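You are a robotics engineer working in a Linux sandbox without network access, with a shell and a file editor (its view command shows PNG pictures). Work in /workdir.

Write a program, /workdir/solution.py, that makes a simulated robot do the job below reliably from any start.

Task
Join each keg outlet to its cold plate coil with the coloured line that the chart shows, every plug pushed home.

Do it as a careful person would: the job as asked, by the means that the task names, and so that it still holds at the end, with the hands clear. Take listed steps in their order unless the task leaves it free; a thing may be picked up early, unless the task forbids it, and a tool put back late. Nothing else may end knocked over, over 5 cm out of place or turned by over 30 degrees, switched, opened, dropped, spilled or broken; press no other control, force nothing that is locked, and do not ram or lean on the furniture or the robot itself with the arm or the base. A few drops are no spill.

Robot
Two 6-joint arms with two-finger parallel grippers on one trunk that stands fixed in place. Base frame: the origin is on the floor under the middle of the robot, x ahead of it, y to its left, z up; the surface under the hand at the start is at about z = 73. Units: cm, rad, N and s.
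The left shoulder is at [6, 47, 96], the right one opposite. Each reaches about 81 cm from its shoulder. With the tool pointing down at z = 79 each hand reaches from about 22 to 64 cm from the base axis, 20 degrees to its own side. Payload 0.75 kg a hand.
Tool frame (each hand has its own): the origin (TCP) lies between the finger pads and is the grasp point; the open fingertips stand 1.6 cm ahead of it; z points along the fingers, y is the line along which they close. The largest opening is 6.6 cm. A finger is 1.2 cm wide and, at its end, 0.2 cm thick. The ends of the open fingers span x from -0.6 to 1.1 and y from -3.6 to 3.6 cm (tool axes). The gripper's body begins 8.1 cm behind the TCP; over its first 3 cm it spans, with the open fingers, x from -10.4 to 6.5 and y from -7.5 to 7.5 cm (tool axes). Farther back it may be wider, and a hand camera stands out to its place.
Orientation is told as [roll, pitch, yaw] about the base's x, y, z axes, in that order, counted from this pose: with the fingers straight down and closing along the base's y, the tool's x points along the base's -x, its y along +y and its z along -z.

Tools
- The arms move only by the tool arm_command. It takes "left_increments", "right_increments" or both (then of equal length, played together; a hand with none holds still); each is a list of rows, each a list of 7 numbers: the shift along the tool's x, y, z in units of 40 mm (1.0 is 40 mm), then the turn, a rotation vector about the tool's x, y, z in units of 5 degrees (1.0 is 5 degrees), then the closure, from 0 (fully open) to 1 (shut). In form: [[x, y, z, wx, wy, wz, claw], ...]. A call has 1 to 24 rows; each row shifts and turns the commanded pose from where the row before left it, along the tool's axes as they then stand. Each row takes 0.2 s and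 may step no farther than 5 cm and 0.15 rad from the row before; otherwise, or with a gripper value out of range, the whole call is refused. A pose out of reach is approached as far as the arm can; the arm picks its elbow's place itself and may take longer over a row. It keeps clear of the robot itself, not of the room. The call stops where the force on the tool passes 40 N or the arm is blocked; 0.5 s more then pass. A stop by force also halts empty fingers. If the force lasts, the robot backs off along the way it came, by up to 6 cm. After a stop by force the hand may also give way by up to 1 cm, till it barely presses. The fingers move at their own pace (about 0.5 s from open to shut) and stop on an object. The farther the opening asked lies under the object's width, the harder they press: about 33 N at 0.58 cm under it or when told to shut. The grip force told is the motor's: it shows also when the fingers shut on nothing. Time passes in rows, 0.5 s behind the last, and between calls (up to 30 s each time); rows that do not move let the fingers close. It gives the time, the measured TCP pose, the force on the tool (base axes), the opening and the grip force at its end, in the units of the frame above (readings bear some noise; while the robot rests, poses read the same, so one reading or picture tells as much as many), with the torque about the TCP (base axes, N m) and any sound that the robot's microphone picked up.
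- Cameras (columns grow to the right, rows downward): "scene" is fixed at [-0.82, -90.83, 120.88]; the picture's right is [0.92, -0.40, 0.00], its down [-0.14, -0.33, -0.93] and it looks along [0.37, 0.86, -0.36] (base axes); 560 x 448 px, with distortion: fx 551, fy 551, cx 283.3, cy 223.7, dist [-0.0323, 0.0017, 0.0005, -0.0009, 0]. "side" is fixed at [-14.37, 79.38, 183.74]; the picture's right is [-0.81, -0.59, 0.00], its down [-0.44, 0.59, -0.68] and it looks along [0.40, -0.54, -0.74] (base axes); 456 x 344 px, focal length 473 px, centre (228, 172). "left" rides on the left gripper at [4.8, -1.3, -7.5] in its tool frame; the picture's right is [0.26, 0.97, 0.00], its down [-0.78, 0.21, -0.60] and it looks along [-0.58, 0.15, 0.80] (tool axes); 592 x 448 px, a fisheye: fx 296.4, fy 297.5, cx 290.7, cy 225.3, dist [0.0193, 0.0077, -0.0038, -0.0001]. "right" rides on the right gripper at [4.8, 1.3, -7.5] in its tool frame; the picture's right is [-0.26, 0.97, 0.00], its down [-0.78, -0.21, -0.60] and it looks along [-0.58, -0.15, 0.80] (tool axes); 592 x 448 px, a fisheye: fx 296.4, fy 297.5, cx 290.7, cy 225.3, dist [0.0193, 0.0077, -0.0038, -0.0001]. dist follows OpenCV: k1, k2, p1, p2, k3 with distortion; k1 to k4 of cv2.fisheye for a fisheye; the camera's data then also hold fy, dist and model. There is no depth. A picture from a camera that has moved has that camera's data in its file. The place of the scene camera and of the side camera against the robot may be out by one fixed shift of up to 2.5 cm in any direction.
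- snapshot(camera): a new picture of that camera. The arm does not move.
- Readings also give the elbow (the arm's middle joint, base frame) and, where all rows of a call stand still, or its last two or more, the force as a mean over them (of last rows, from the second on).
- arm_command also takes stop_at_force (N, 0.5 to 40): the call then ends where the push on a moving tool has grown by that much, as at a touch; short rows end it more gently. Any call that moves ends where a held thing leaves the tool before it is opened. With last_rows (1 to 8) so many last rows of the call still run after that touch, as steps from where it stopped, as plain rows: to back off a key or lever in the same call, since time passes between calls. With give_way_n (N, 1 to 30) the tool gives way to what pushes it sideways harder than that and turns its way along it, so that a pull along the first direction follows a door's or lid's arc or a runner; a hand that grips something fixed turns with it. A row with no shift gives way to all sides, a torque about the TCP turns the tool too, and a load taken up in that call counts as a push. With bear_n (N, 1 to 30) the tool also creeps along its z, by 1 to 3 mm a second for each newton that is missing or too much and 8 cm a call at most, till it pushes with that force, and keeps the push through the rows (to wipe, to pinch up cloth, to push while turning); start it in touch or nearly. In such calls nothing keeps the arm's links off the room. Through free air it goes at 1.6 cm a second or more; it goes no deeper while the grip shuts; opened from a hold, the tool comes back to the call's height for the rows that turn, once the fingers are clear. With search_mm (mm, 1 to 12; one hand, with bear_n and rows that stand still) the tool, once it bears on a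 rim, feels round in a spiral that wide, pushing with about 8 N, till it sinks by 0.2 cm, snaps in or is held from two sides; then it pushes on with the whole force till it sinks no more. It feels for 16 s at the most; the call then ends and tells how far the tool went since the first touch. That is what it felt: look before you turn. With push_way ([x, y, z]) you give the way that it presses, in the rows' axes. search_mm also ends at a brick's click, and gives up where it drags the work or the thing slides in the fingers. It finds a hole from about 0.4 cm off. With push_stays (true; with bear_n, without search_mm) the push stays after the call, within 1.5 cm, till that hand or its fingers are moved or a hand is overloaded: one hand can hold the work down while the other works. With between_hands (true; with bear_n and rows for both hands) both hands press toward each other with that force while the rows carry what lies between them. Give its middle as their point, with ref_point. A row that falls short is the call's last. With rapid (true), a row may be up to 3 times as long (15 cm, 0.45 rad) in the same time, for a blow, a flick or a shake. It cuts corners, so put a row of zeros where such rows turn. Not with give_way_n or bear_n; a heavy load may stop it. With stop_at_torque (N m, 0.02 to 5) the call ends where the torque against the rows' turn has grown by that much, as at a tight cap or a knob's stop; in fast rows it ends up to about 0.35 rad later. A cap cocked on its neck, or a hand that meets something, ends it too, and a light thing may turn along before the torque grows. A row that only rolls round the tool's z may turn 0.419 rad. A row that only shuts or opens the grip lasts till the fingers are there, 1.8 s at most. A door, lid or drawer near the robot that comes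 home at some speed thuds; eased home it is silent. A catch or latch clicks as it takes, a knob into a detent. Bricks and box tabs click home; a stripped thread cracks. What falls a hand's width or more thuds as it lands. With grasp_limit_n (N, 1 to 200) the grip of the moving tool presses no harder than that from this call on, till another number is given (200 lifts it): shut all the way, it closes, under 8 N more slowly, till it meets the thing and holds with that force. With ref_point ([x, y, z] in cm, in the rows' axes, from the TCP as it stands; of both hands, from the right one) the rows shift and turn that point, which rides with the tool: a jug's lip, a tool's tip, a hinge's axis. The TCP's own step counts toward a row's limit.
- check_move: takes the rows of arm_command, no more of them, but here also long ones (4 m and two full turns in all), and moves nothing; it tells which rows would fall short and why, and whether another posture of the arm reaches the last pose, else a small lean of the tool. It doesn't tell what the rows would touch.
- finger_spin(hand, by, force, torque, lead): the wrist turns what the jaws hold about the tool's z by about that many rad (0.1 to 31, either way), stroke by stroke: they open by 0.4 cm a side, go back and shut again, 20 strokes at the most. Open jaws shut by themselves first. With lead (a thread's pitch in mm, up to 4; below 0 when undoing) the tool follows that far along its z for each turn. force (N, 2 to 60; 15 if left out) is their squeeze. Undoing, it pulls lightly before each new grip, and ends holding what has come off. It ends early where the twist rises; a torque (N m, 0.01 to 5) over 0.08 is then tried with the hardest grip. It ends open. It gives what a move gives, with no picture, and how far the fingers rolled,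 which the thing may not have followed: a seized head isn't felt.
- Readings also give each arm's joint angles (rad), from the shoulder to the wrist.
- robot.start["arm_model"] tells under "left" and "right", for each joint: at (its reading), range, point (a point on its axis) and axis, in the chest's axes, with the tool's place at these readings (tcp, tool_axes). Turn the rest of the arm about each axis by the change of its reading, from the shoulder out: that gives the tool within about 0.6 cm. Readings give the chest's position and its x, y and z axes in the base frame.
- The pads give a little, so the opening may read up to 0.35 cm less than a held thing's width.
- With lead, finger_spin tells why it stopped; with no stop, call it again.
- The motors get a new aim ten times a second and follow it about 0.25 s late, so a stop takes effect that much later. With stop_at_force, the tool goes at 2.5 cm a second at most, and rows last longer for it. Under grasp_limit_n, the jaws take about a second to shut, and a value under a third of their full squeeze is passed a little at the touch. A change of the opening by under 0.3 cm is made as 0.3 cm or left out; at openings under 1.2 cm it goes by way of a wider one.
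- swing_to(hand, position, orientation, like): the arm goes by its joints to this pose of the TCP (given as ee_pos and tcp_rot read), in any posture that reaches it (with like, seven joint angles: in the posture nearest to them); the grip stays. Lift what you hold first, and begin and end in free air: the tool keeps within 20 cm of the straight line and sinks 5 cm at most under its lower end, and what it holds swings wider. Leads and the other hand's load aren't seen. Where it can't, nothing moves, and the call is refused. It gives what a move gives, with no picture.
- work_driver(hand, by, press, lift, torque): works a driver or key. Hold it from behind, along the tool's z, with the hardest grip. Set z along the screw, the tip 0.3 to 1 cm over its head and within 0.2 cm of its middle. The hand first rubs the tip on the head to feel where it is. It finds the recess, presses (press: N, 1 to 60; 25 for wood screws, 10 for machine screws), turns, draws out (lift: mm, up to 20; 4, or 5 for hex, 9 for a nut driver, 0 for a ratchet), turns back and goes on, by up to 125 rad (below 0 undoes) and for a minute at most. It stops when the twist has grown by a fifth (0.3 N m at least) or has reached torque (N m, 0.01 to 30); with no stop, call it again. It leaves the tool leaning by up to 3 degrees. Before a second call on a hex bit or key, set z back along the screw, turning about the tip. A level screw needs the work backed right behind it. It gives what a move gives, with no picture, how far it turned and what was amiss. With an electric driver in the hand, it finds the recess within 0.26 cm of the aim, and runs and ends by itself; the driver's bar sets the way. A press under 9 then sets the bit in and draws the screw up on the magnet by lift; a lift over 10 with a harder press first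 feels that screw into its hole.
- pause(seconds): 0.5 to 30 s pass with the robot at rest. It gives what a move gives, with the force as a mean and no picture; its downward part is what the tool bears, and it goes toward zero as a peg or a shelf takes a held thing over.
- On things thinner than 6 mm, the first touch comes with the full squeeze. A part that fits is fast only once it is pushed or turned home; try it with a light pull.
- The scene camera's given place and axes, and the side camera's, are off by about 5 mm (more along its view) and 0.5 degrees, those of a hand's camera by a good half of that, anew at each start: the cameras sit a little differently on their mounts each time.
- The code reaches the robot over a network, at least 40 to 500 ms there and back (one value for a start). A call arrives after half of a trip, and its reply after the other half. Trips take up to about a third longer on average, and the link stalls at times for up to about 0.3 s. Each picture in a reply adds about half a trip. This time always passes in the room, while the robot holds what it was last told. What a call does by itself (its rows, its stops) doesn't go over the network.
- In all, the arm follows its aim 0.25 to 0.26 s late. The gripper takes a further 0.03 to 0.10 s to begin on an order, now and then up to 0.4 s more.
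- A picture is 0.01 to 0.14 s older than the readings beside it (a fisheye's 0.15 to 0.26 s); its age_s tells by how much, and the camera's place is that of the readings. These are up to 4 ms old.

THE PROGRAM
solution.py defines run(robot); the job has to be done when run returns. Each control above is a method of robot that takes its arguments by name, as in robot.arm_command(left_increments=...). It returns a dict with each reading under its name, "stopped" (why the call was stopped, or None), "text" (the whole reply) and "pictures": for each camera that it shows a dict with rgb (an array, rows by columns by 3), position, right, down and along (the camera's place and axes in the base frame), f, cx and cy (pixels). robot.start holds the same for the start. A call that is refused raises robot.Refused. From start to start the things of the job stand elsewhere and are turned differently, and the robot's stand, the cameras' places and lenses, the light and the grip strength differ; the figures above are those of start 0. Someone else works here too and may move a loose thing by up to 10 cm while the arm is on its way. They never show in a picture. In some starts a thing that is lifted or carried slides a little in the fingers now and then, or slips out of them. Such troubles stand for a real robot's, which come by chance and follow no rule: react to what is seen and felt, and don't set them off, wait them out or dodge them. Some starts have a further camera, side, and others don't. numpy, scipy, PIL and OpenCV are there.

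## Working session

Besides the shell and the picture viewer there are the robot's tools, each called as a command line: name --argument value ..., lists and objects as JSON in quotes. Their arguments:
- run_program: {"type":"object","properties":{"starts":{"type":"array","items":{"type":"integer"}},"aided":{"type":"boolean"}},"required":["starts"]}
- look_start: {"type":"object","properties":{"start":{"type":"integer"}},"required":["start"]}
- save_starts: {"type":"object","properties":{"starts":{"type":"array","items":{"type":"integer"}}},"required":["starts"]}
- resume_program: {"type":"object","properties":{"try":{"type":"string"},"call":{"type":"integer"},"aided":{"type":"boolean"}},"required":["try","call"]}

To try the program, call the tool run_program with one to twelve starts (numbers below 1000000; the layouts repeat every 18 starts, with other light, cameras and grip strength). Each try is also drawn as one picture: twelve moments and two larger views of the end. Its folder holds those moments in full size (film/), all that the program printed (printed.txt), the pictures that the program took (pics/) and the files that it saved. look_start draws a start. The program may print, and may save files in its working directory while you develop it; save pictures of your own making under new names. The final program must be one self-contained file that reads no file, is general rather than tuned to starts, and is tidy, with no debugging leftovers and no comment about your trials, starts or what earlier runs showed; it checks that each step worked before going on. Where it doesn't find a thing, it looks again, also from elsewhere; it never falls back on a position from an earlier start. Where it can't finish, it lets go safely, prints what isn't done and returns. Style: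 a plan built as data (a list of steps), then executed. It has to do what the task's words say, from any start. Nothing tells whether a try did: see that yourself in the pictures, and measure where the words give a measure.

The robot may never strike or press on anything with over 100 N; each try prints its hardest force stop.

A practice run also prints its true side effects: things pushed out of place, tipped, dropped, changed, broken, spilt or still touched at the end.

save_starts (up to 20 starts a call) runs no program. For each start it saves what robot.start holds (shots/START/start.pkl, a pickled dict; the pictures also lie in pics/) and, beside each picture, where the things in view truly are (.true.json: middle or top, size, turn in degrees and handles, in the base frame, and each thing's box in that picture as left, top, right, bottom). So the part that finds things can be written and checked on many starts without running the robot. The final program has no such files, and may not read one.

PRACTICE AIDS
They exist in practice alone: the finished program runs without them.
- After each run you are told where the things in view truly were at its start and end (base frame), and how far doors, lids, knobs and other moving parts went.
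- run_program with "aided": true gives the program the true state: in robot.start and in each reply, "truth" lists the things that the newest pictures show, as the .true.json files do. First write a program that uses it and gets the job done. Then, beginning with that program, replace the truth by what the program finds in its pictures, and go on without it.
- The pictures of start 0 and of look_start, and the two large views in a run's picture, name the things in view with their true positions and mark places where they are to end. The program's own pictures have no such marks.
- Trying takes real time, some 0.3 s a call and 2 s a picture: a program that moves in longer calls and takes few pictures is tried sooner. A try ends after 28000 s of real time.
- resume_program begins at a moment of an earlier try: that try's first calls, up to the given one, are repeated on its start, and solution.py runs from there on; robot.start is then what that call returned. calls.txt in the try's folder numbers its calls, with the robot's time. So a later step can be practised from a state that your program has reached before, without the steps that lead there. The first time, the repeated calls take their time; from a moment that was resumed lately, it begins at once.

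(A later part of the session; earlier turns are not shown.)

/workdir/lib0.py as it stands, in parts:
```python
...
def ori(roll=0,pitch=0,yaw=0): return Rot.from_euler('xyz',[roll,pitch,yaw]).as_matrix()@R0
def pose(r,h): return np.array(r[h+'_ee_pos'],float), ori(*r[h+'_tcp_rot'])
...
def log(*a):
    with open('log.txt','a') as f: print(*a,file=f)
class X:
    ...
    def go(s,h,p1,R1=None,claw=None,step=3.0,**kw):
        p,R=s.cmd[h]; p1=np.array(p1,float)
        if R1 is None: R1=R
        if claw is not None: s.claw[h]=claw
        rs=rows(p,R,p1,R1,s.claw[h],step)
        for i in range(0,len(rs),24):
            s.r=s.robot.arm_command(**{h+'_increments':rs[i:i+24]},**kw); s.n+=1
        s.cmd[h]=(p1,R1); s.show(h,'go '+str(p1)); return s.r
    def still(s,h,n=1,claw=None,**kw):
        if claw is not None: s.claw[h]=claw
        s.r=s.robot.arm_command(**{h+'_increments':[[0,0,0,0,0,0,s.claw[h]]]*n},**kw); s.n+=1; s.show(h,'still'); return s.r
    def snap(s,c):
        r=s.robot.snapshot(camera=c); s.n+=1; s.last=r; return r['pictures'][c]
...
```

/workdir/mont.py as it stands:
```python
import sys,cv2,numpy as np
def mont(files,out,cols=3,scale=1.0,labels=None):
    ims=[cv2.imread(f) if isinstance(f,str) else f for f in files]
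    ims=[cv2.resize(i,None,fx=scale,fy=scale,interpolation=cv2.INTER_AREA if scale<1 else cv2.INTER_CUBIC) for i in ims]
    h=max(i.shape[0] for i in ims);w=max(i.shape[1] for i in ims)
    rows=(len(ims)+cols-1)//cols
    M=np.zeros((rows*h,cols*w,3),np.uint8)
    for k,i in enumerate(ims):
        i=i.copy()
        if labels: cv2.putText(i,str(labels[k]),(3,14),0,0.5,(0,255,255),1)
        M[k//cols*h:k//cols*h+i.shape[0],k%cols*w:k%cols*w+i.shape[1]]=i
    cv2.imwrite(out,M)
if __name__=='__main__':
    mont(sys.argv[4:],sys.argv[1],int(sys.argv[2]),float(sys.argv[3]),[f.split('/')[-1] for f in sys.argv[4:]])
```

```bash
cd /workdir; cat runs/009_start0/log.txt | cut -c1-420 | tail -n +10; ls runs/009_start0/pics | grep png | tr '\n' ' '; cd runs/009_start0/pics; python /workdir/mont.py /workdir/v/a.png 3 1 $(ls *_left.png | tail -n +2 | head -5) $(ls *_right.png | tail -1)
```

```text
13 go [ 48.6 -23.9  78.6] 18.5 [48.31, -23.66, 78.88] [0.011, -0.347, -0.073] F [-1.7, -0.8, 0.9] w 1.46 32.7 [([49.3, -24.4, 77.6], 88)] []
15 go [ 49.9 -24.   78.5] 19.4 [49.64, -23.83, 78.78] [0.011, -0.347, -0.075] F [-1.8, -1.7, 0.1] w 1.46 32.4 [([50.6, -24.6, 77.5], 88)] []
18 still 29.0 [50.84, -23.75, 79.01] [-0.019, -0.279, -0.072] F [-2.0, -0.7, 2.8] w 1.43 33.5 [([51.6, -24.4, 77.7], 85)] ['the right tool went since the first touch: [0.91, -0.02, 0.43]', 'stopped in row 24 (right hand): it sank and bears again, or is held from two sides; the commanded pose is now the measured one']
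time_s: 29.0
left_ee_pos: [46.97, -6.02, 86.32]
left_tcp_rot: [-0.012, -0.691, -1.564]
left_contact_force: [-3.0, 2.0, -1.3]
left_mean force: [0.56, -0.54, 0.28]
left_moment: [-0.04, -0.02, 0.08]
left_grip_width: 6.61
left_grip_force: 0.1
left_joint angles: [0.775, 0.977, 0.0, 0.799, 0.606, 0.941, -1.052]
left_elbow: [26.2, 27.31, 107.81]
right_ee_pos: [50.84, -23.75, 79.01]
right_tcp_rot: [-0.019, -0.279, -0.072]
right_contact_force: [-2.0, -0.7, 2.8]
right_mean force: [-10.15, -1.99, -0.23]
right_moment: [0.0, -0.11, -0.05]
right_grip_width: 1.43
right_grip_force: 33.5
right_joint angles: [0.548, 0.63, 0.0, 1.604, -0.272, 0.707, 0.812]
right_elbow: [25.21, -35.31, 116.69]
right joints allow a turn about the tool's z of: [2.269, -3.84]
the right tool went since the first touch: [0.91, -0.02, 0.43]
chest position: [-0.01, -0.01, 95.98]
chest axes: [[1.0, 0.0, 0.0001], [0.0, 1.0, 0.0], [-0.0001, 0.0, 1.0]]
stopped in row 24 (right hand): it sank and bears again, or is held from two sides; the commanded pose is now the measured one
21 still 31.7 [51.21, -23.76, 78.55] [-0.038, -0.244, -0.077] F [-23.3, -9.9, 9.7] w 1.43 32.8 [([51.8, -24.4, 77.4], 92)] []
rip_force: 32.8
right_joint angles: [0.543, 0.667, 0.0, 1.546, -0.251, 0.766, 0.789]
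right_elbow: [25.89, -35.0, 115.88]
right joints allow a turn about the tool's z of: [2.269, -3.84]
chest position: [-0.05, -0.02, 95.98]
chest axes: [[1.0, 0.0, 0.0006], [0.0, 1.0, 0.0001], [-0.0006, -0.0001, 1.0]]
24 still 34.2 [51.93, -23.86, 78.23] [-0.058, -0.225, -0.052] F [-2.9, -0.5, 6.5] w 1.43 32.9 [([51.8, -24.4, 77.4], 93)] ['stops so far: 1, the hardest at 42 N', 'stopped in row 9 (right hand): the force on the tool passed its limit at 42 N (the readings are from after the stop); the commanded pose is now the measured one']
n: [-0.02, -0.01, 95.98]
chest axes: [[1.0, 0.0001, 0.0003], [-0.0001, 1.0, 0.0], [-0.0003, 0.0, 1.0]]
stops so far: 1, the hardest at 42 N
stopped in row 9 (right hand): the force on the tool passed its limit at 42 N (the readings are from after the stop); the commanded pose is now the measured one
27 go [ 51.33 -23.86  78.23] 35.7 [51.89, -23.86, 78.22] [-0.051, -0.239, -0.056] F [6.2, 3.4, 2.4] w 1.43 32.9 [([51.8, -24.5, 77.4], 93)] ['stops so far: 1, the hardest at 42 N']
29 go [ 51.83 -23.86  78.23] 37.0 [51.87, -23.87, 78.26] [-0.052, -0.235, -0.054] F [-0.4, 0.1, -3.1] w 1.43 32.8 [([51.8, -24.5, 77.4], 93)] ['stops so far: 1, the hardest at 42 N']
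30 still 38.1 [51.85, -23.81, 78.31] [-0.051, -0.23, -0.058] F [-2.3, -0.2, 1.0] w 2.94 0.1 [([51.8, -24.5, 77.4], 92)] ['stops so far: 1, the hardest at 42 N']
32 go [ 50.83 -23.86  83.23] 39.2 [50.93, -23.96, 82.38] [-0.058, -0.222, -0.059] F [2.2, 1.5, -1.0] w 2.94 0.1 [([51.8, -24.5, 77.4], 92)] ['stops so far: 1, the hardest at 42 N']
35 still 42.1 [50.78, -24.03, 82.36] [-0.06, -0.218, -0.059] F [2.0, 1.3, -1.1] w 2.94 0.0 [([51.8, -24.5, 77.4], 92)] ['stops so far: 1, the hardest at 42 N']
000_left.png 000_right.png 000_scene.png 000_side.png 006_right.png 012_right.png 014_right.png 017_right.png 019_right.png 020_left.png 023_right.png 024_left.png 026_right.png 027_left.png 030_right.png 031_left.png 033_right.png 036_right.png 039_right.png 040_left.png 042_right.png 
```

View /workdir/v/a.png

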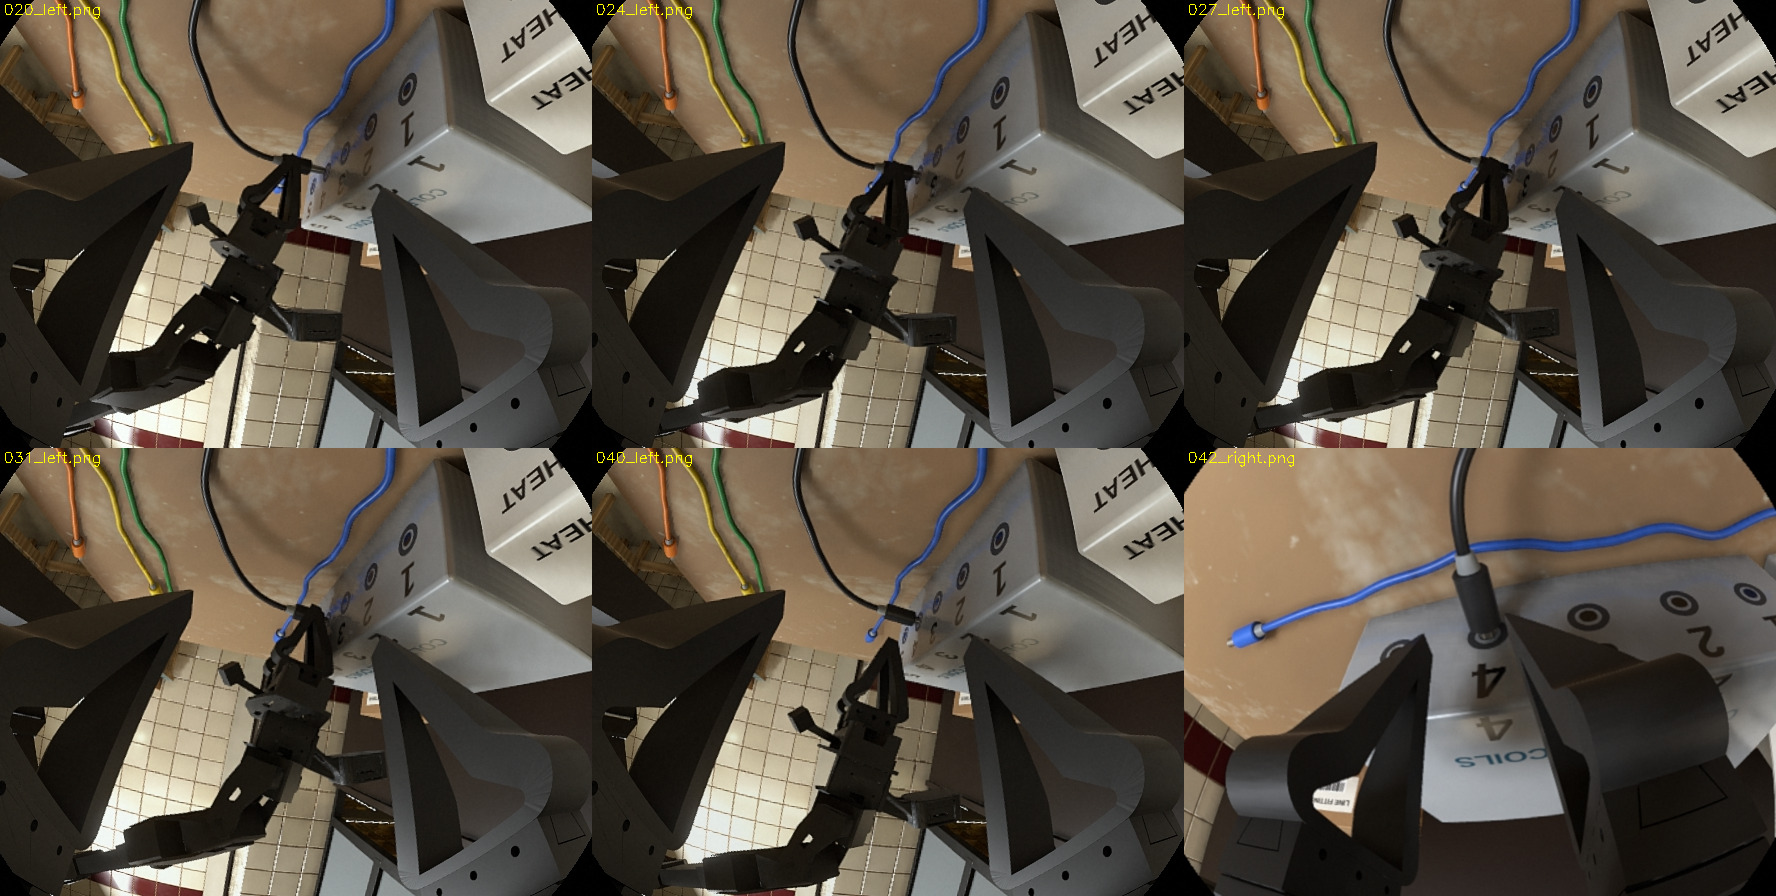

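```bash
cd /workdir; python -c "
from mont import *
P='runs/009_start0/pics/'
ims=[cv2.imread(P+f)[130:220,255:375] for f in ('020_left.png','024_left.png','027_left.png','040_left.png')]
ims.append(cv2.imread(P+'042_right.png')[110:215,230:370]); ims[-1]=cv2.resize(ims[-1],(120,90),interpolation=cv2.INTER_AREA)
ims.append(cv2.resize(cv2.imread(P+'026_right.png')[170:290,220:380],(120,90),interpolation=cv2.INTER_AREA))
ims=[np.clip((i/255.)**0.6*255,0,255).astype(np.uint8) for i in ims]
mont(ims,'v/a.png',3,5)
"; cat runs/009_start0/pics/040_left.json; ls runs/009_start0/film
```

```text
{"position": [45.89, 2.5, 89.09], "right": [0.9658, 0.1949, -0.1713], "down": [0.2125, -0.2149, 0.9533], "along": [0.1489, -0.957, -0.2489], "f": 296.4, "cx": 290.7, "cy": 225.3, "fy": 297.5, "dist": [0.0193, 0.0077, -0.0038, -0.0001], "model": "fisheye", "age_s": 0.185}00_0s.png
01_7s.png
02_7s.png
03_13s.png
04_18s.png
05_18s.png
06_29s.png
07_29s.png
08_34s.png
09_39s.png
10_39s.png
11_42s.png
```

View /workdir/v/a.png

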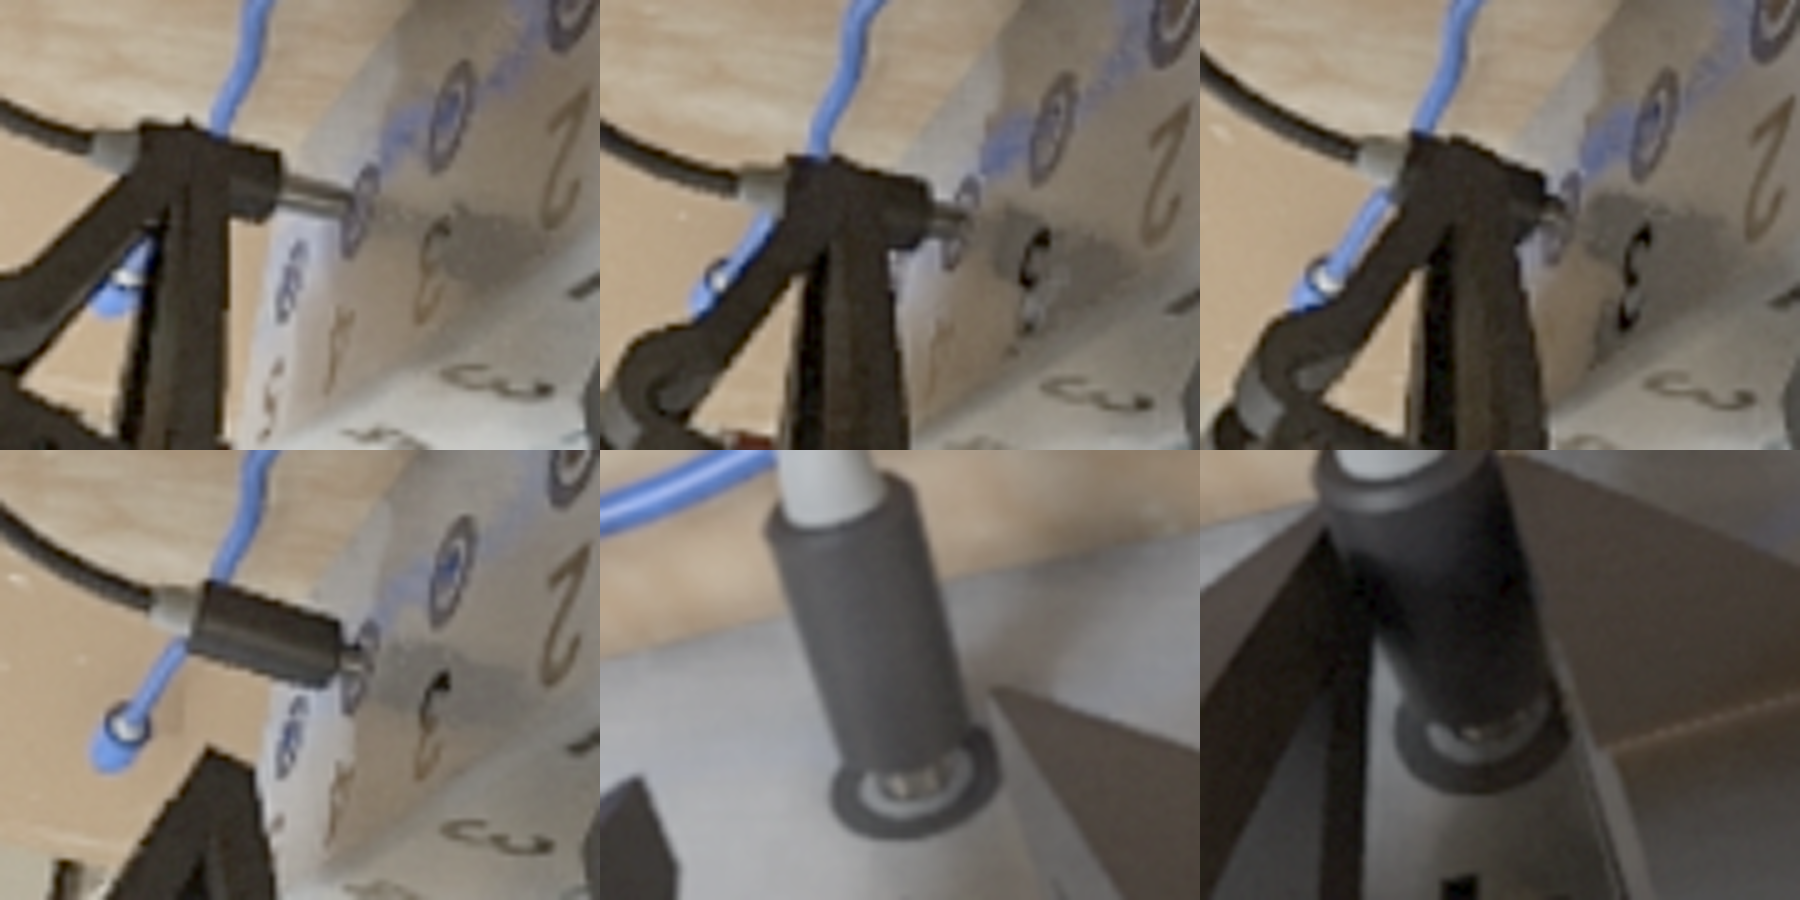

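View /workdir/runs/009_start0/film.png

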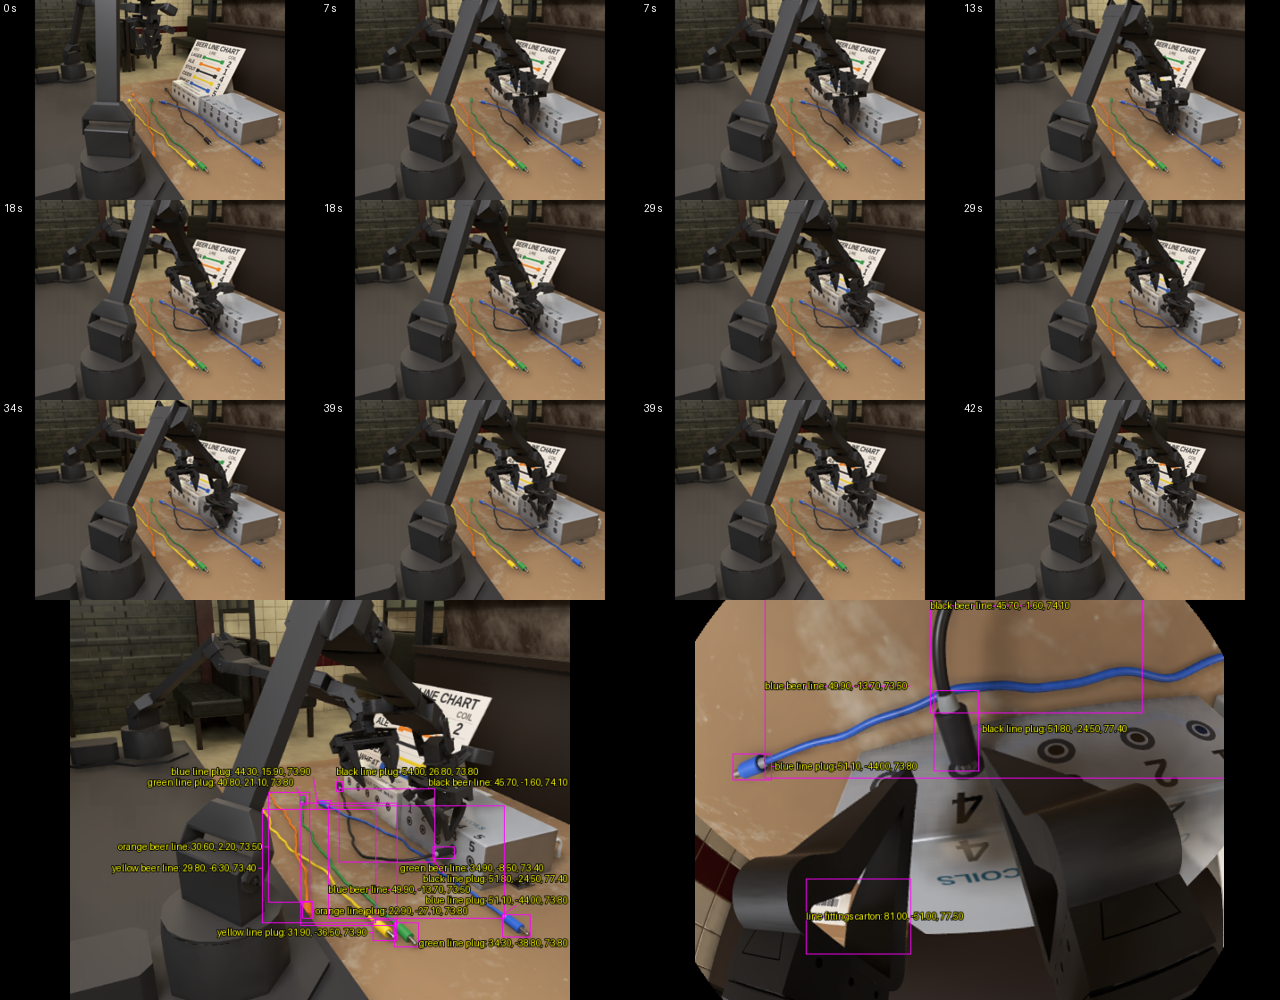

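```bash
cd /workdir; sed -n 17,24p runs/009_start0/calls.txt | cut -c1-150; cat lib0.py - > solution.py <<'EOF'
def run(robot):
    x=X(robot); h='right'; d=np.radians; x.claw[h]=1
    R=x.cmd[h][1]
    for f in (3,5,7,9,11,13,15,18,21):
        x.still(h,12,bear_n=f,push_way=list(R.T@[1,0,0])); log('push',f,x.r['right_mean force'])
    x.snap('left')
    for f in (2,4,6,8,10,13,16,20):
        x.still(h,6,bear_n=f,push_way=list(R.T@[-1,0,0])); log('pull',f,x.r['right_mean force'])
        if x.r['right_ee_pos'][0]<49.5: break
    x.snap('left')
EOF
```

```text
17 19.5 s snapshot
18 29.0 s arm_command
19 29.0 s snapshot
20 29.1 s snapshot
21 31.7 s arm_command
22 31.8 s snapshot
23 31.9 s snapshot
24 34.2 s arm_command
```

resume_program --try "009_start0" --call 19 --aided true

```text
start 0: the program ran to its end; ended at 65 s after 16 calls; force stops 0; side effects: black beer line b is still touched; picture: runs/010_start0/film.png
truly, at the start (base frame, cm): green beer line middle [34.9, -8.5, 73.4]; green line plug middle [40.8, 21.1, 73.8], turned -23.0 degrees; green line plug middle [34.3, -38.8, 73.8], turned 180.0 degrees; orange beer line middle [30.6, 2.2, 73.5]; orange line plug middle [34.3, 32.3, 73.8], turned 178.0 degrees; orange line plug middle [22.9, -27.1, 73.8], turned -21.0 degrees; black beer line middle [48.7, 3.4, 73.4]; black line plug middle [54.9, 33.1, 73.8], turned 173.0 degrees; black line plug middle [44.2, -26.5, 73.8], turned 174.0 degrees; yellow beer line middle [29.8, -6.3, 73.4]; yellow line plug middle [29.8, 24.0, 73.9], turned -158.0 degrees; yellow line plug middle [31.9, -36.5, 73.9], turned -27.0 degrees; blue beer line middle [51.0, -13.6, 73.5]; blue line plug middle [45.0, 15.5, 73.8], turned -143.0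 degrees; blue line plug middle [51.2, -43.9, 73.8], turned -1.0 degrees; line chart middle [77.6, 24.3, 86.3], turned -86.0 degrees
truly, at the end (base frame, cm): green beer line middle [34.9, -8.5, 73.4]; green line plug middle [40.8, 21.1, 73.8], turned -23.0 degrees; green line plug middle [34.3, -38.8, 73.8], turned 180.0 degrees; orange beer line middle [30.6, 2.2, 73.5]; orange line plug middle [34.3, 32.3, 73.8], turned 178.0 degrees; orange line plug middle [22.9, -27.1, 73.8], turned -21.0 degrees; black beer line middle [44.5, -1.5, 74.1]; black line plug middle [53.9, 26.9, 73.8], turned -19.0 degrees; black line plug middle [47.7, -24.7, 77.2], turned -101.0 degrees; yellow beer line middle [29.8, -6.3, 73.4]; yellow line plug middle [29.8, 24.0, 73.9], turned -158.0 degrees; yellow line plug middle [31.9, -36.5, 73.9], turned -27.0 degrees; blue beer line middle [49.9, -13.7, 73.5]; blue line plug middle [44.3, 15.9, 73.9], turned -129.0 degrees; blue line plug middle [51.1, -44.0, 73.8], turned -1.0 degrees; line chart middle [77.6, 24.3, 86.3], turned -86.0 degrees
```

```bash
cd /workdir; cut -c1-300 runs/010_start0/log.txt; sed -n 1,19p runs/009_start0/calls.txt | tr '\n' ';'
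```

```text
1 still 32.0 [50.86, -23.75, 79.03] [-0.023, -0.272, -0.073] F [-5.1, -2.3, 4.5] w 1.43 33.2 [([51.6, -24.4, 77.7], 85)] []
push 3 [-5.73, -2.12, 2.77]
2 still 35.0 [50.87, -23.75, 79.02] [-0.023, -0.272, -0.073] F [-6.9, -2.7, 2.7] w 1.43 33.5 [([51.6, -24.4, 77.7], 85)] []
push 5 [-7.37, -2.92, 3.29]
3 still 38.0 [50.88, -23.75, 79.02] [-0.025, -0.27, -0.073] F [-8.3, -2.8, 4.2] w 1.43 33.2 [([51.6, -24.4, 77.7], 85)] []
push 7 [-9.5, -4.01, 3.38]
4 still 41.0 [50.91, -23.76, 79.0] [-0.028, -0.267, -0.072] F [-10.9, -4.2, 5.4] w 1.43 33.3 [([51.6, -24.4, 77.7], 85)] []
push 9 [-11.53, -4.58, 4.59]
5 still 43.9 [50.95, -23.75, 78.91] [-0.029, -0.264, -0.073] F [-13.5, -5.7, 4.8] w 1.43 32.7 [([51.7, -24.4, 77.6], 86)] []
push 11 [-13.63, -5.7, 5.22]
6 still 46.9 [51.07, -23.75, 78.76] [-0.028, -0.256, -0.075] F [-15.8, -6.0, 5.0] w 1.43 33.7 [([51.8, -24.4, 77.5], 89)] []
push 13 [-15.6, -6.38, 5.0]
7 still 49.9 [51.2, -23.77, 78.71] [-0.033, -0.25, -0.075] F [-16.4, -6.6, 6.6] w 1.43 33.2 [([51.8, -24.4, 77.5], 90)] []
push 15 [-17.55, -7.28, 6.04]
8 still 52.9 [51.26, -23.76, 78.65] [-0.036, -0.244, -0.075] F [-23.2, -9.3, 8.6] w 1.43 33.0 [([51.9, -24.4, 77.5], 91)] []
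push 18 [-20.78, -8.34, 8.07]
9 still 55.9 [51.31, -23.79, 78.57] [-0.04, -0.238, -0.073] F [-25.0, -10.6, 9.2] w 1.43 33.2 [([51.9, -24.4, 77.4], 92)] []
push 21 [-24.1, -9.98, 9.12]
11 still 57.8 [51.18, -23.81, 78.6] [-0.017, -0.283, -0.063] F [9.5, 4.7, -3.1] w 1.43 32.8 [([51.9, -24.5, 77.4], 93)] []
pull 2 [-1.93, -0.45, 3.06]
12 still 59.5 [51.16, -23.82, 78.61] [-0.019, -0.281, -0.059] F [6.0, 1.8, -5.4] w 1.43 33.0 [([51.9, -24.5, 77.4], 93)] []
pull 4 [6.56, 2.88, -4.65]
13 still 61.3 [51.08, -23.81, 78.6] [-0.019, -0.281, -0.061] F [7.5, 3.6, -2.3] w 1.43 32.4 [([51.8, -24.5, 77.4], 93)] []
pull 6 [7.96, 3.54, -2.94]
14 still 63.1 [49.54, -24.01, 78.25] [-0.025, -0.267, -0.071] F [2.3, 1.9, -1.5] w 1.43 33.1 [([50.2, -24.7, 77.0], 92)] []
pull 8 [4.19, 2.56, -1.22]
15 still 64.8 [47.04, -23.99, 78.33] [-0.024, -0.271, -0.072] F [2.0, 0.8, -1.3] w 1.43 33.0 [([47.7, -24.7, 77.2], 92)] []
pull 10 [2.59, 1.62, -1.86]
1 3.6 s arm_command;2 7.3 s arm_command;3 8.2 s arm_command;4 10.6 s arm_command;5 10.7 s snapshot;6 11.7 s arm_command;7 12.7 s arm_command;8 16.0 s arm_command;9 16.8 s arm_command;10 16.8 s snapshot;11 17.6 s arm_command;12 17.7 s snapshot;13 18.5 s arm_command;14 18.6 s snapshot;15 19.4 s arm_command;16 19.4 s snapshot;17 19.5 s snapshot;18 29.0 s arm_command;19 29.0 s snapshot;
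```

```bash
cd /workdir; cat lib0.py - > solution.py <<'EOF'
def run(robot):
    x=X(robot); h='right'; d=np.radians; x.claw[h]=1
    R=x.cmd[h][1]
    x.still(h,12,bear_n=13,push_way=list(R.T@[1,0,0]))
    x.still(h,2,claw=0.6); x.cmd[h]=pose(x.r,h)
    x.go(h,[48.2,-23.9,78.75],ori(pitch=d(-22),yaw=d(-4)),step=.5)
    x.go(h,[48.7,-23.9,78.75],step=.5)
    x.snap('left'); x.snap(h)
    x.still(h,2,claw=0.83)
    x.snap('left'); x.snap(h)
    R=x.cmd[h][1]
    for f in (8,14,20,25,30):
        x.still(h,12,bear_n=f,push_way=list(R.T@[1,0,0])); log('push',f,x.r['right_mean force'])
    x.snap('left'); x.snap(h)
    x.cmd[h]=pose(x.r,h)
    x.still(h,2,claw=0.6); x.cmd[h]=pose(x.r,h)
    x.go(h,x.cmd[h][0]+[-1,0,5]); x.snap('left'); x.snap(h)
EOF
```

```text
(no output)
```

resume_program --try "009_start0" --call 18 --aided true

```text
start 0: the program ran to its end; ended at 53 s after 20 calls; force stops 1, the hardest at 40 N; side effects: none; picture: runs/011_start0/film.png
truly, at the start (base frame, cm): green beer line middle [34.9, -8.5, 73.4]; green line plug middle [40.8, 21.1, 73.8], turned -23.0 degrees; green line plug middle [34.3, -38.8, 73.8], turned 180.0 degrees; orange beer line middle [30.6, 2.2, 73.5]; orange line plug middle [34.3, 32.3, 73.8], turned 178.0 degrees; orange line plug middle [22.9, -27.1, 73.8], turned -21.0 degrees; black beer line middle [48.7, 3.4, 73.4]; black line plug middle [54.9, 33.1, 73.8], turned 173.0 degrees; black line plug middle [44.2, -26.5, 73.8], turned 174.0 degrees; yellow beer line middle [29.8, -6.3, 73.4]; yellow line plug middle [29.8, 24.0, 73.9], turned -158.0 degrees; yellow line plug middle [31.9, -36.5, 73.9], turned -27.0 degrees; blue beer line middle [51.0, -13.6, 73.5]; blue line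 plug middle [45.0, 15.5, 73.8], turned -143.0 degrees; blue line plug middle [51.2, -43.9, 73.8], turned -1.0 degrees; line chart middle [77.6, 24.3, 86.3], turned -86.0 degrees
truly, at the end (base frame, cm): green beer line middle [34.9, -8.5, 73.4]; green line plug middle [40.8, 21.1, 73.8], turned -23.0 degrees; green line plug middle [34.3, -38.8, 73.8], turned 180.0 degrees; orange beer line middle [30.6, 2.2, 73.5]; orange line plug middle [34.3, 32.3, 73.8], turned 178.0 degrees; orange line plug middle [22.9, -27.1, 73.8], turned -21.0 degrees; black beer line middle [45.6, -1.6, 74.2]; black line plug middle [53.9, 26.8, 73.8], turned -19.0 degrees; black line plug middle [51.8, -24.4, 77.5], turned -97.0 degrees; yellow beer line middle [29.8, -6.3, 73.4]; yellow line plug middle [29.8, 24.0, 73.9], turned -158.0 degrees; yellow line plug middle [31.9, -36.5, 73.9], turned -27.0 degrees; blue beer line middle [49.9, -13.7, 73.5]; blue line plug middle [44.3, 15.9, 73.9], turned -132.0 degrees; blue line plug middle [51.1, -44.0, 73.8], turned -1.0 degrees; line fittings carton middle [81.0, -51.0, 77.5], turned -94.0 degrees
```

```bash
cd /workdir; cut -c1-330 runs/011_start0/log.txt; ls runs/011_start0/pics/*.png | xargs -n1 basename | tr '\n' ' '
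```

```text
1 still 31.9 [51.12, -23.73, 78.74] [-0.032, -0.258, -0.075] F [-16.0, -7.1, 5.1] w 1.43 33.2 [([51.8, -24.4, 77.5], 90)] []
2 still 32.9 [52.18, -23.79, 79.33] [-0.019, -0.277, -0.07] F [-1.6, -1.0, 0.6] w 2.63 0.1 [([51.8, -24.4, 77.5], 90)] []
3 go [ 48.2  -23.9   78.75] 35.3 [48.35, -24.04, 77.75] [-0.009, -0.372, -0.073] F [2.7, 1.8, -1.8] w 2.63 0.0 [([51.8, -24.4, 77.5], 90)] []
4 go [ 48.7  -23.9   78.75] 36.1 [48.46, -23.96, 77.82] [-0.007, -0.374, -0.065] F [-0.3, -0.3, -0.5] w 2.63 0.0 [([51.8, -24.4, 77.5], 90)] []
7 still 37.4 [48.53, -23.93, 77.93] [-0.011, -0.379, -0.062] F [0.1, 1.2, -1.7] w 1.15 0.7 [([51.8, -24.5, 77.5], 90)] []
10 still 40.6 [48.99, -23.51, 78.22] [-0.007, -0.366, -0.056] F [-8.8, -1.7, 2.3] w 1.12 0.1 [([51.8, -24.3, 77.5], 90)] []
push 8 [-8.99, -2.48, 1.92]
11 still 43.5 [49.05, -23.51, 78.16] [-0.017, -0.36, -0.049] F [-17.3, -5.8, 7.8] w 1.12 0.0 [([51.8, -24.3, 77.5], 91)] []
push 14 [-16.03, -5.17, 6.64]
12 still 46.5 [49.11, -23.52, 78.08] [-0.023, -0.351, -0.046] F [-22.5, -8.1, 11.3] w 1.12 0.1 [([51.8, -24.3, 77.4], 92)] []
push 20 [-22.55, -8.05, 10.37]
13 still 49.5 [49.11, -23.52, 78.0] [-0.028, -0.344, -0.044] F [-28.8, -9.4, 13.2] w 1.12 0.0 [([51.8, -24.3, 77.4], 93)] []
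push 25 [-27.89, -10.38, 12.56]
14 still 50.9 [49.05, -23.53, 77.96] [-0.038, -0.333, -0.035] F [-6.7, -3.7, 9.3] w 1.18 1.5 [([51.8, -24.3, 77.4], 93)] ['stops so far: 1, the hardest at 40 N', 'stopped in row 5 (right hand): the force on the tool passed its limit at 40 N (the readings are from after the stop); the commanded pose is now the measured one']
push 30 [-29.87, -11.72, 14.39]
17 still 52.2 [49.16, -23.48, 77.97] [-0.033, -0.34, -0.039] F [0.4, 0.6, -0.6] w 2.69 0.1 [([51.8, -24.4, 77.5], 91)] ['stops so far: 1, the hardest at 40 N']
18 go [ 48.16 -23.48  82.97] 53.2 [48.25, -23.57, 82.32] [-0.038, -0.337, -0.038] F [3.2, 1.9, -1.8] w 2.69 0.0 [] ['stops so far: 1, the hardest at 40 N']
029_left.png 030_right.png 032_left.png 033_right.png 041_left.png 042_right.png 046_left.png 047_right.png 
```

```bash
cd /workdir; cat lib0.py - > solution.py <<'EOF'
def run(robot):
    x=X(robot); h='right'; d=np.radians; x.claw[h]=1
    R=x.cmd[h][1]
    def plug(): return min((t for t in x.r['truth'] if t['name']==x.watch),key=lambda t:np.linalg.norm(np.array(t['centre'])-x.r['right_ee_pos']))
    def step(v):
        x.go(h,x.cmd[h][0]+v); 
    x.still(h,1); x.cmd[h]=pose(x.r,h)
    for rep in range(2):
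        for k in range(22):
            t=plug(); c=np.array(t['centre'])
            step(np.array([-.15,.4*(-24.5-c[1])+.02,.4*(77.5-c[2])-.01]))
            if plug()['centre'][0]<51.25: break
        log('--- in')
        for k in range(30):
            t=plug(); c=np.array(t['centre'])
            step(np.array([.15,.5*(-24.5-c[1])-.03,.5*(77.5-c[2])+.04]))
            if x.r['right_contact_force'][0]<-24: break
        log('--- out')
EOF
```

```text
(no output)
```

resume_program --try "009_start0" --call 19 --aided true

```text
start 0: the program ran to its end; ended at 91 s after 80 calls; force stops 0; side effects: black beer line b is still touched; picture: runs/012_start0/film.png
truly, at the start (base frame, cm): green beer line middle [34.9, -8.5, 73.4]; green line plug middle [40.8, 21.1, 73.8], turned -23.0 degrees; green line plug middle [34.3, -38.8, 73.8], turned 180.0 degrees; orange beer line middle [30.6, 2.2, 73.5]; orange line plug middle [34.3, 32.3, 73.8], turned 178.0 degrees; orange line plug middle [22.9, -27.1, 73.8], turned -21.0 degrees; black beer line middle [48.7, 3.4, 73.4]; black line plug middle [54.9, 33.1, 73.8], turned 173.0 degrees; black line plug middle [44.2, -26.5, 73.8], turned 174.0 degrees; yellow beer line middle [29.8, -6.3, 73.4]; yellow line plug middle [29.8, 24.0, 73.9], turned -158.0 degrees; yellow line plug middle [31.9, -36.5, 73.9], turned -27.0 degrees; blue beer line middle [51.0, -13.6, 73.5]; blue line plug middle [45.0, 15.5, 73.8], turned -143.0 degrees; blue line plug middle [51.2, -43.9, 73.8], turned -1.0 degrees; line chart middle [77.6, 24.3, 86.3], turned -86.0 degrees
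truly, at the end (base frame, cm): green beer line middle [34.9, -8.5, 73.4]; green line plug middle [40.8, 21.1, 73.8], turned -23.0 degrees; green line plug middle [34.3, -38.8, 73.8], turned 180.0 degrees; orange beer line middle [30.6, 2.2, 73.5]; orange line plug middle [34.3, 32.3, 73.8], turned 178.0 degrees; orange line plug middle [22.9, -27.1, 73.8], turned -21.0 degrees; black beer line middle [45.9, -1.7, 74.2]; black line plug middle [53.9, 26.9, 73.8], turned -19.0 degrees; black line plug middle [52.4, -24.5, 77.5], turned -91.0 degrees; yellow beer line middle [29.8, -6.3, 73.4]; yellow line plug middle [29.8, 24.0, 73.9], turned -158.0 degrees; yellow line plug middle [31.9, -36.5, 73.9], turned -27.0 degrees; blue beer line middle [49.9, -13.7, 73.5]; blue line plug middle [44.3, 15.9, 73.9], turned -129.0 degrees; blue line plug middle [51.1, -44.0, 73.8], turned -1.0 degrees; line fittings carton middle [81.0, -51.0, 77.5], turned -94.0 degrees
```

```bash
cd /workdir; sed -E 's/go \[[^]]*\] //; s/ w [0-9. ]+/ /' runs/012_start0/log.txt | cut -c1-170
```

```text
1 still 29.8 [50.83, -23.75, 79.02] [-0.019, -0.279, -0.072] F [-0.4, -0.4, 1.4] [([51.6, -24.4, 77.7], 85)] []
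2 30.6 [50.84, -23.74, 78.97] [-0.017, -0.283, -0.075] F [0.7, 0.8, 5.4] [([51.6, -24.4, 77.7], 86)] []
3 31.4 [50.81, -23.74, 78.95] [-0.016, -0.288, -0.073] F [2.4, 2.4, 5.5] [([51.6, -24.4, 77.6], 86)] []
4 32.1 [50.79, -23.74, 78.94] [-0.014, -0.292, -0.071] F [4.9, 2.5, 3.6] [([51.6, -24.4, 77.6], 87)] []
5 32.9 [50.79, -23.73, 78.93] [-0.014, -0.293, -0.073] F [5.0, 1.4, 4.0] [([51.6, -24.4, 77.6], 87)] []
6 33.7 [50.74, -23.73, 78.92] [-0.012, -0.295, -0.072] F [5.0, 2.4, 3.2] [([51.5, -24.4, 77.6], 87)] []
7 34.5 [50.59, -23.72, 78.92] [-0.012, -0.295, -0.07] F [5.5, 4.1, 2.8] [([51.4, -24.4, 77.6], 87)] []
8 35.2 [49.91, -23.9, 78.48] [-0.017, -0.281, -0.069] F [0.6, 1.1, -0.5] [([50.7, -24.6, 77.2], 90)] []
--- in
9 36.0 [49.81, -23.92, 78.48] [-0.019, -0.278, -0.07] F [-0.8, -0.1, -1.0] [([50.6, -24.6, 77.2], 89)] []
10 36.8 [49.77, -23.95, 78.52] [-0.021, -0.274, -0.071] F [-0.5, -0.7, -1.2] [([50.5, -24.6, 77.3], 89)] []
11 37.5 [49.9, -23.86, 78.69] [-0.021, -0.274, -0.07] F [-0.4, -1.2, -1.2] [([50.7, -24.5, 77.4], 89)] []
12 38.3 [50.06, -23.81, 78.88] [-0.019, -0.276, -0.07] F [-1.3, -1.6, -0.4] [([50.9, -24.5, 77.6], 89)] []
13 39.1 [50.09, -23.83, 78.91] [-0.021, -0.274, -0.066] F [-2.7, -1.6, -2.5] [([50.9, -24.5, 77.7], 89)] []
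14 39.9 [50.1, -23.83, 78.92] [-0.021, -0.271, -0.07] F [-4.9, -2.0, -1.0] [([50.9, -24.5, 77.7], 89)] []
15 40.6 [50.18, -23.77, 78.89] [-0.019, -0.271, -0.072] F [-5.8, -2.3, -1.4] [([50.9, -24.4, 77.6], 89)] []
16 41.4 [50.28, -23.78, 78.85] [-0.021, -0.269, -0.066] F [-4.3, -1.1, -1.3] [([51.1, -24.4, 77.6], 89)] []
17 42.3 [50.37, -23.8, 78.82] [-0.021, -0.269, -0.063] F [-5.1, -0.7, -2.4] [([51.1, -24.4, 77.6], 89)] []
18 43.0 [50.5, -23.79, 78.83] [-0.019, -0.269, -0.065] F [-6.4, -2.4, -1.0] [([51.3, -24.4, 77.6], 89)] []
19 43.8 [50.52, -23.8, 78.84] [-0.021, -0.267, -0.061] F [-6.8, -1.8, -1.4] [([51.3, -24.4, 77.6], 89)] []
20 44.6 [50.58, -23.84, 78.83] [-0.021, -0.266, -0.061] F [-8.3, -2.0, -1.5] [([51.3, -24.4, 77.6], 88)] []
21 45.3 [50.72, -23.83, 78.85] [-0.023, -0.265, -0.058] F [-5.1, -1.0, -2.6] [([51.5, -24.4, 77.6], 88)] []
22 46.1 [50.94, -23.86, 78.82] [-0.021, -0.267, -0.054] F [-5.2, -0.3, -2.1] [([51.7, -24.5, 77.6], 89)] []
23 46.9 [50.98, -23.86, 78.82] [-0.021, -0.265, -0.056] F [-8.6, -2.3, 0.4] [([51.7, -24.5, 77.6], 88)] []
24 47.6 [50.99, -23.85, 78.84] [-0.023, -0.264, -0.056] F [-9.9, -1.8, 1.5] [([51.7, -24.5, 77.6], 88)] []
25 48.4 [51.03, -23.84, 78.84] [-0.024, -0.26, -0.059] F [-13.2, -3.7, 2.5] [([51.8, -24.4, 77.6], 88)] []
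26 49.2 [51.07, -23.83, 78.81] [-0.025, -0.256, -0.061] F [-15.2, -5.6, 4.8] [([51.8, -24.4, 77.6], 88)] []
27 49.9 [51.1, -23.84, 78.81] [-0.025, -0.255, -0.06] F [-15.3, -3.5, 6.1] [([51.8, -24.4, 77.6], 88)] []
28 50.7 [51.25, -23.86, 78.75] [-0.025, -0.255, -0.06] F [-17.0, -4.5, 5.3] [([52.0, -24.4, 77.5], 89)] []
29 51.5 [51.3, -23.87, 78.75] [-0.025, -0.251, -0.057] F [-17.7, -4.5, 5.1] [([52.0, -24.4, 77.5], 89)] []
30 52.3 [51.3, -23.88, 78.77] [-0.025, -0.251, -0.057] F [-18.3, -4.4, 3.7] [([52.0, -24.4, 77.5], 89)] []
31 53.0 [51.56, -23.89, 78.73] [-0.026, -0.253, -0.045] F [-10.5, -1.5, 0.7] [([52.3, -24.5, 77.5], 90)] ['heard: snap']
32 53.8 [51.71, -23.92, 78.73] [-0.025, -0.253, -0.047] F [-14.5, -2.2, 2.4] [([52.4, -24.5, 77.5], 90)] []
33 54.6 [51.72, -23.92, 78.74] [-0.026, -0.25, -0.046] F [-16.3, -3.1, 0.8] [([52.4, -24.5, 77.5], 90)] []
34 55.3 [51.73, -23.93, 78.73] [-0.028, -0.246, -0.045] F [-18.2, -4.8, 3.8] [([52.4, -24.5, 77.5], 90)] []
35 56.1 [51.75, -23.93, 78.73] [-0.031, -0.241, -0.047] F [-19.9, -5.5, 3.1] [([52.4, -24.5, 77.5], 90)] []
36 56.9 [51.76, -23.92, 78.7] [-0.031, -0.237, -0.047] F [-23.0, -5.9, 6.8] [([52.4, -24.5, 77.5], 90)] []
37 57.7 [51.78, -23.93, 78.68] [-0.035, -0.232, -0.045] F [-24.6, -7.1, 7.2] [([52.4, -24.5, 77.5], 90)] []
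--- out
38 58.4 [51.79, -23.93, 78.67] [-0.035, -0.232, -0.045] F [-23.0, -5.1, 7.1] [([52.4, -24.5, 77.5], 90)] []
39 59.2 [51.79, -23.92, 78.66] [-0.035, -0.232, -0.045] F [-20.0, -4.3, 7.3] [([52.4, -24.5, 77.5], 90)] []
40 60.0 [51.81, -23.91, 78.64] [-0.033, -0.234, -0.049] F [-20.1, -3.6, 8.2] [([52.4, -24.5, 77.5], 91)] []
41 60.7 [51.8, -23.9, 78.59] [-0.03, -0.238, -0.051] F [-17.2, -2.8, 10.1] [([52.4, -24.5, 77.4], 92)] []
42 61.5 [51.77, -23.91, 78.57] [-0.028, -0.239, -0.051] F [-15.8, -1.3, 8.7] [([52.4, -24.5, 77.4], 92)] []
43 62.3 [51.75, -23.91, 78.57] [-0.026, -0.243, -0.051] F [-12.8, -0.8, 8.1] [([52.4, -24.5, 77.4], 92)] []
44 63.0 [51.74, -23.92, 78.57] [-0.024, -0.246, -0.051] F [-9.8, 1.4, 5.5] [([52.4, -24.5, 77.4], 92)] []
45 63.8 [51.72, -23.91, 78.56] [-0.022, -0.249, -0.049] F [-7.4, 2.0, 4.4] [([52.4, -24.5, 77.4], 93)] []
46 64.6 [51.7, -23.9, 78.56] [-0.021, -0.255, -0.047] F [-3.0, 3.4, 1.8] [([52.4, -24.5, 77.4], 93)] []
47 65.4 [51.69, -23.9, 78.56] [-0.021, -0.257, -0.046] F [-2.6, 3.8, 0.6] [([52.4, -24.5, 77.4], 93)] []
48 66.1 [51.68, -23.9, 78.57] [-0.019, -0.258, -0.045] F [1.8, 5.8, -1.2] [([52.4, -24.5, 77.4], 93)] []
49 66.9 [51.66, -23.91, 78.58] [-0.018, -0.264, -0.045] F [3.4, 7.1, -2.9] [([52.4, -24.5, 77.4], 93)] []
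50 67.7 [51.65, -23.91, 78.59] [-0.017, -0.267, -0.044] F [6.8, 7.2, -4.1] [([52.4, -24.5, 77.4], 93)] []
51 68.4 [51.65, -23.93, 78.62] [-0.015, -0.271, -0.042] F [8.4, 8.5, -4.7] [([52.4, -24.5, 77.4], 93)] []
52 69.3 [51.62, -23.96, 78.67] [-0.016, -0.276, -0.038] F [11.4, 8.9, -6.3] [([52.4, -24.5, 77.5], 91)] []
53 70.0 [51.6, -23.96, 78.7] [-0.016, -0.277, -0.038] F [12.5, 9.1, -6.6] [([52.3, -24.5, 77.5], 91)] []
54 70.8 [51.4, -23.96, 78.74] [-0.016, -0.277, -0.038] F [12.1, 8.9, -8.0] [([52.2, -24.5, 77.5], 91)] []
55 71.6 [51.38, -23.95, 78.74] [-0.016, -0.277, -0.04] F [11.2, 8.5, -7.0] [([52.1, -24.5, 77.5], 91)] []
56 72.3 [51.0, -23.95, 78.73] [-0.016, -0.276, -0.042] F [6.2, 6.5, -4.7] [([51.7, -24.5, 77.5], 90)] []
57 73.1 [50.78, -23.95, 78.73] [-0.018, -0.272, -0.042] F [6.0, 5.5, -3.9] [([51.5, -24.5, 77.5], 90)] []
58 73.9 [50.4, -23.95, 78.74] [-0.019, -0.269, -0.044] F [2.8, 5.4, -3.4] [([51.1, -24.5, 77.5], 90)] ['heard: pop']
--- in
59 74.9 [50.36, -23.96, 78.74] [-0.021, -0.267, -0.044] F [1.4, 4.9, -4.8] [([51.1, -24.6, 77.5], 90)] []
60 75.6 [50.35, -23.97, 78.76] [-0.023, -0.265, -0.04] F [1.8, 4.0, -6.1] [([51.1, -24.6, 77.5], 90)] []
61 76.4 [50.35, -23.96, 78.87] [-0.024, -0.262, -0.04] F [-2.3, 2.6, -6.7] [([51.1, -24.5, 77.6], 88)] []
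62 77.2 [50.35, -23.95, 78.91] [-0.024, -0.26, -0.04] F [-3.5, 2.1, -6.7] [([51.1, -24.5, 77.6], 88)] []
63 77.9 [50.35, -23.93, 78.91] [-0.024, -0.26, -0.042] F [-3.9, 1.0, -5.7] [([51.1, -24.5, 77.6], 87)] []
64 78.7 [50.39, -23.93, 78.99] [-0.025, -0.257, -0.042] F [-6.1, 0.8, -6.4] [([51.1, -24.5, 77.7], 86)] []
65 79.5 [50.42, -23.92, 78.99] [-0.024, -0.256, -0.044] F [-8.3, 0.0, -4.6] [([51.1, -24.5, 77.7], 86)] []
66 80.3 [50.63, -23.92, 78.97] [-0.023, -0.257, -0.047] F [-9.6, -1.2, -2.1] [([51.3, -24.5, 77.7], 86)] []
67 81.0 [50.78, -23.93, 78.97] [-0.023, -0.257, -0.047] F [-9.5, -0.7, -1.9] [([51.5, -24.5, 77.7], 86)] []
68 81.8 [51.05, -23.91, 78.93] [-0.021, -0.258, -0.049] F [-9.7, -0.4, -1.1] [([51.7, -24.5, 77.7], 86)] []
69 82.6 [51.07, -23.91, 78.93] [-0.023, -0.257, -0.049] F [-14.1, -2.5, 1.7] [([51.7, -24.5, 77.7], 86)] []
70 83.3 [51.08, -23.91, 78.92] [-0.023, -0.255, -0.047] F [-16.0, -4.0, 5.2] [([51.7, -24.5, 77.7], 86)] []
71 84.1 [51.11, -23.88, 78.87] [-0.025, -0.252, -0.049] F [-17.5, -4.5, 5.2] [([51.8, -24.5, 77.6], 87)] []
72 84.9 [51.16, -23.9, 78.86] [-0.026, -0.25, -0.051] F [-18.7, -4.9, 5.6] [([51.8, -24.5, 77.6], 87)] []
73 85.7 [51.3, -23.9, 78.83] [-0.026, -0.25, -0.049] F [-17.8, -3.4, 6.1] [([51.9, -24.5, 77.6], 88)] []
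74 86.4 [51.38, -23.91, 78.79] [-0.026, -0.246, -0.049] F [-18.9, -3.3, 4.8] [([52.0, -24.5, 77.6], 89)] []
75 87.2 [51.74, -23.9, 78.78] [-0.024, -0.251, -0.045] F [-12.6, -0.2, 0.0] [([52.4, -24.5, 77.5], 89)] ['heard: snap']
76 88.0 [51.78, -23.9, 78.77] [-0.026, -0.249, -0.045] F [-16.1, -2.9, 3.2] [([52.4, -24.5, 77.5], 89)] []
77 88.7 [51.79, -23.9, 78.77] [-0.028, -0.244, -0.045] F [-20.2, -3.6, 3.1] [([52.4, -24.5, 77.5], 89)] []
78 89.5 [51.79, -23.94, 78.74] [-0.028, -0.242, -0.045] F [-20.0, -4.2, 4.0] [([52.4, -24.5, 77.5], 89)] []
79 90.2 [51.8, -23.94, 78.73] [-0.03, -0.241, -0.045] F [-21.0, -3.5, 4.5] [([52.4, -24.5, 77.5], 89)] []
80 91.0 [51.83, -23.94, 78.69] [-0.033, -0.236, -0.043] F [-24.3, -5.1, 6.6] [([52.4, -24.5, 77.5], 90)] []
--- out
```

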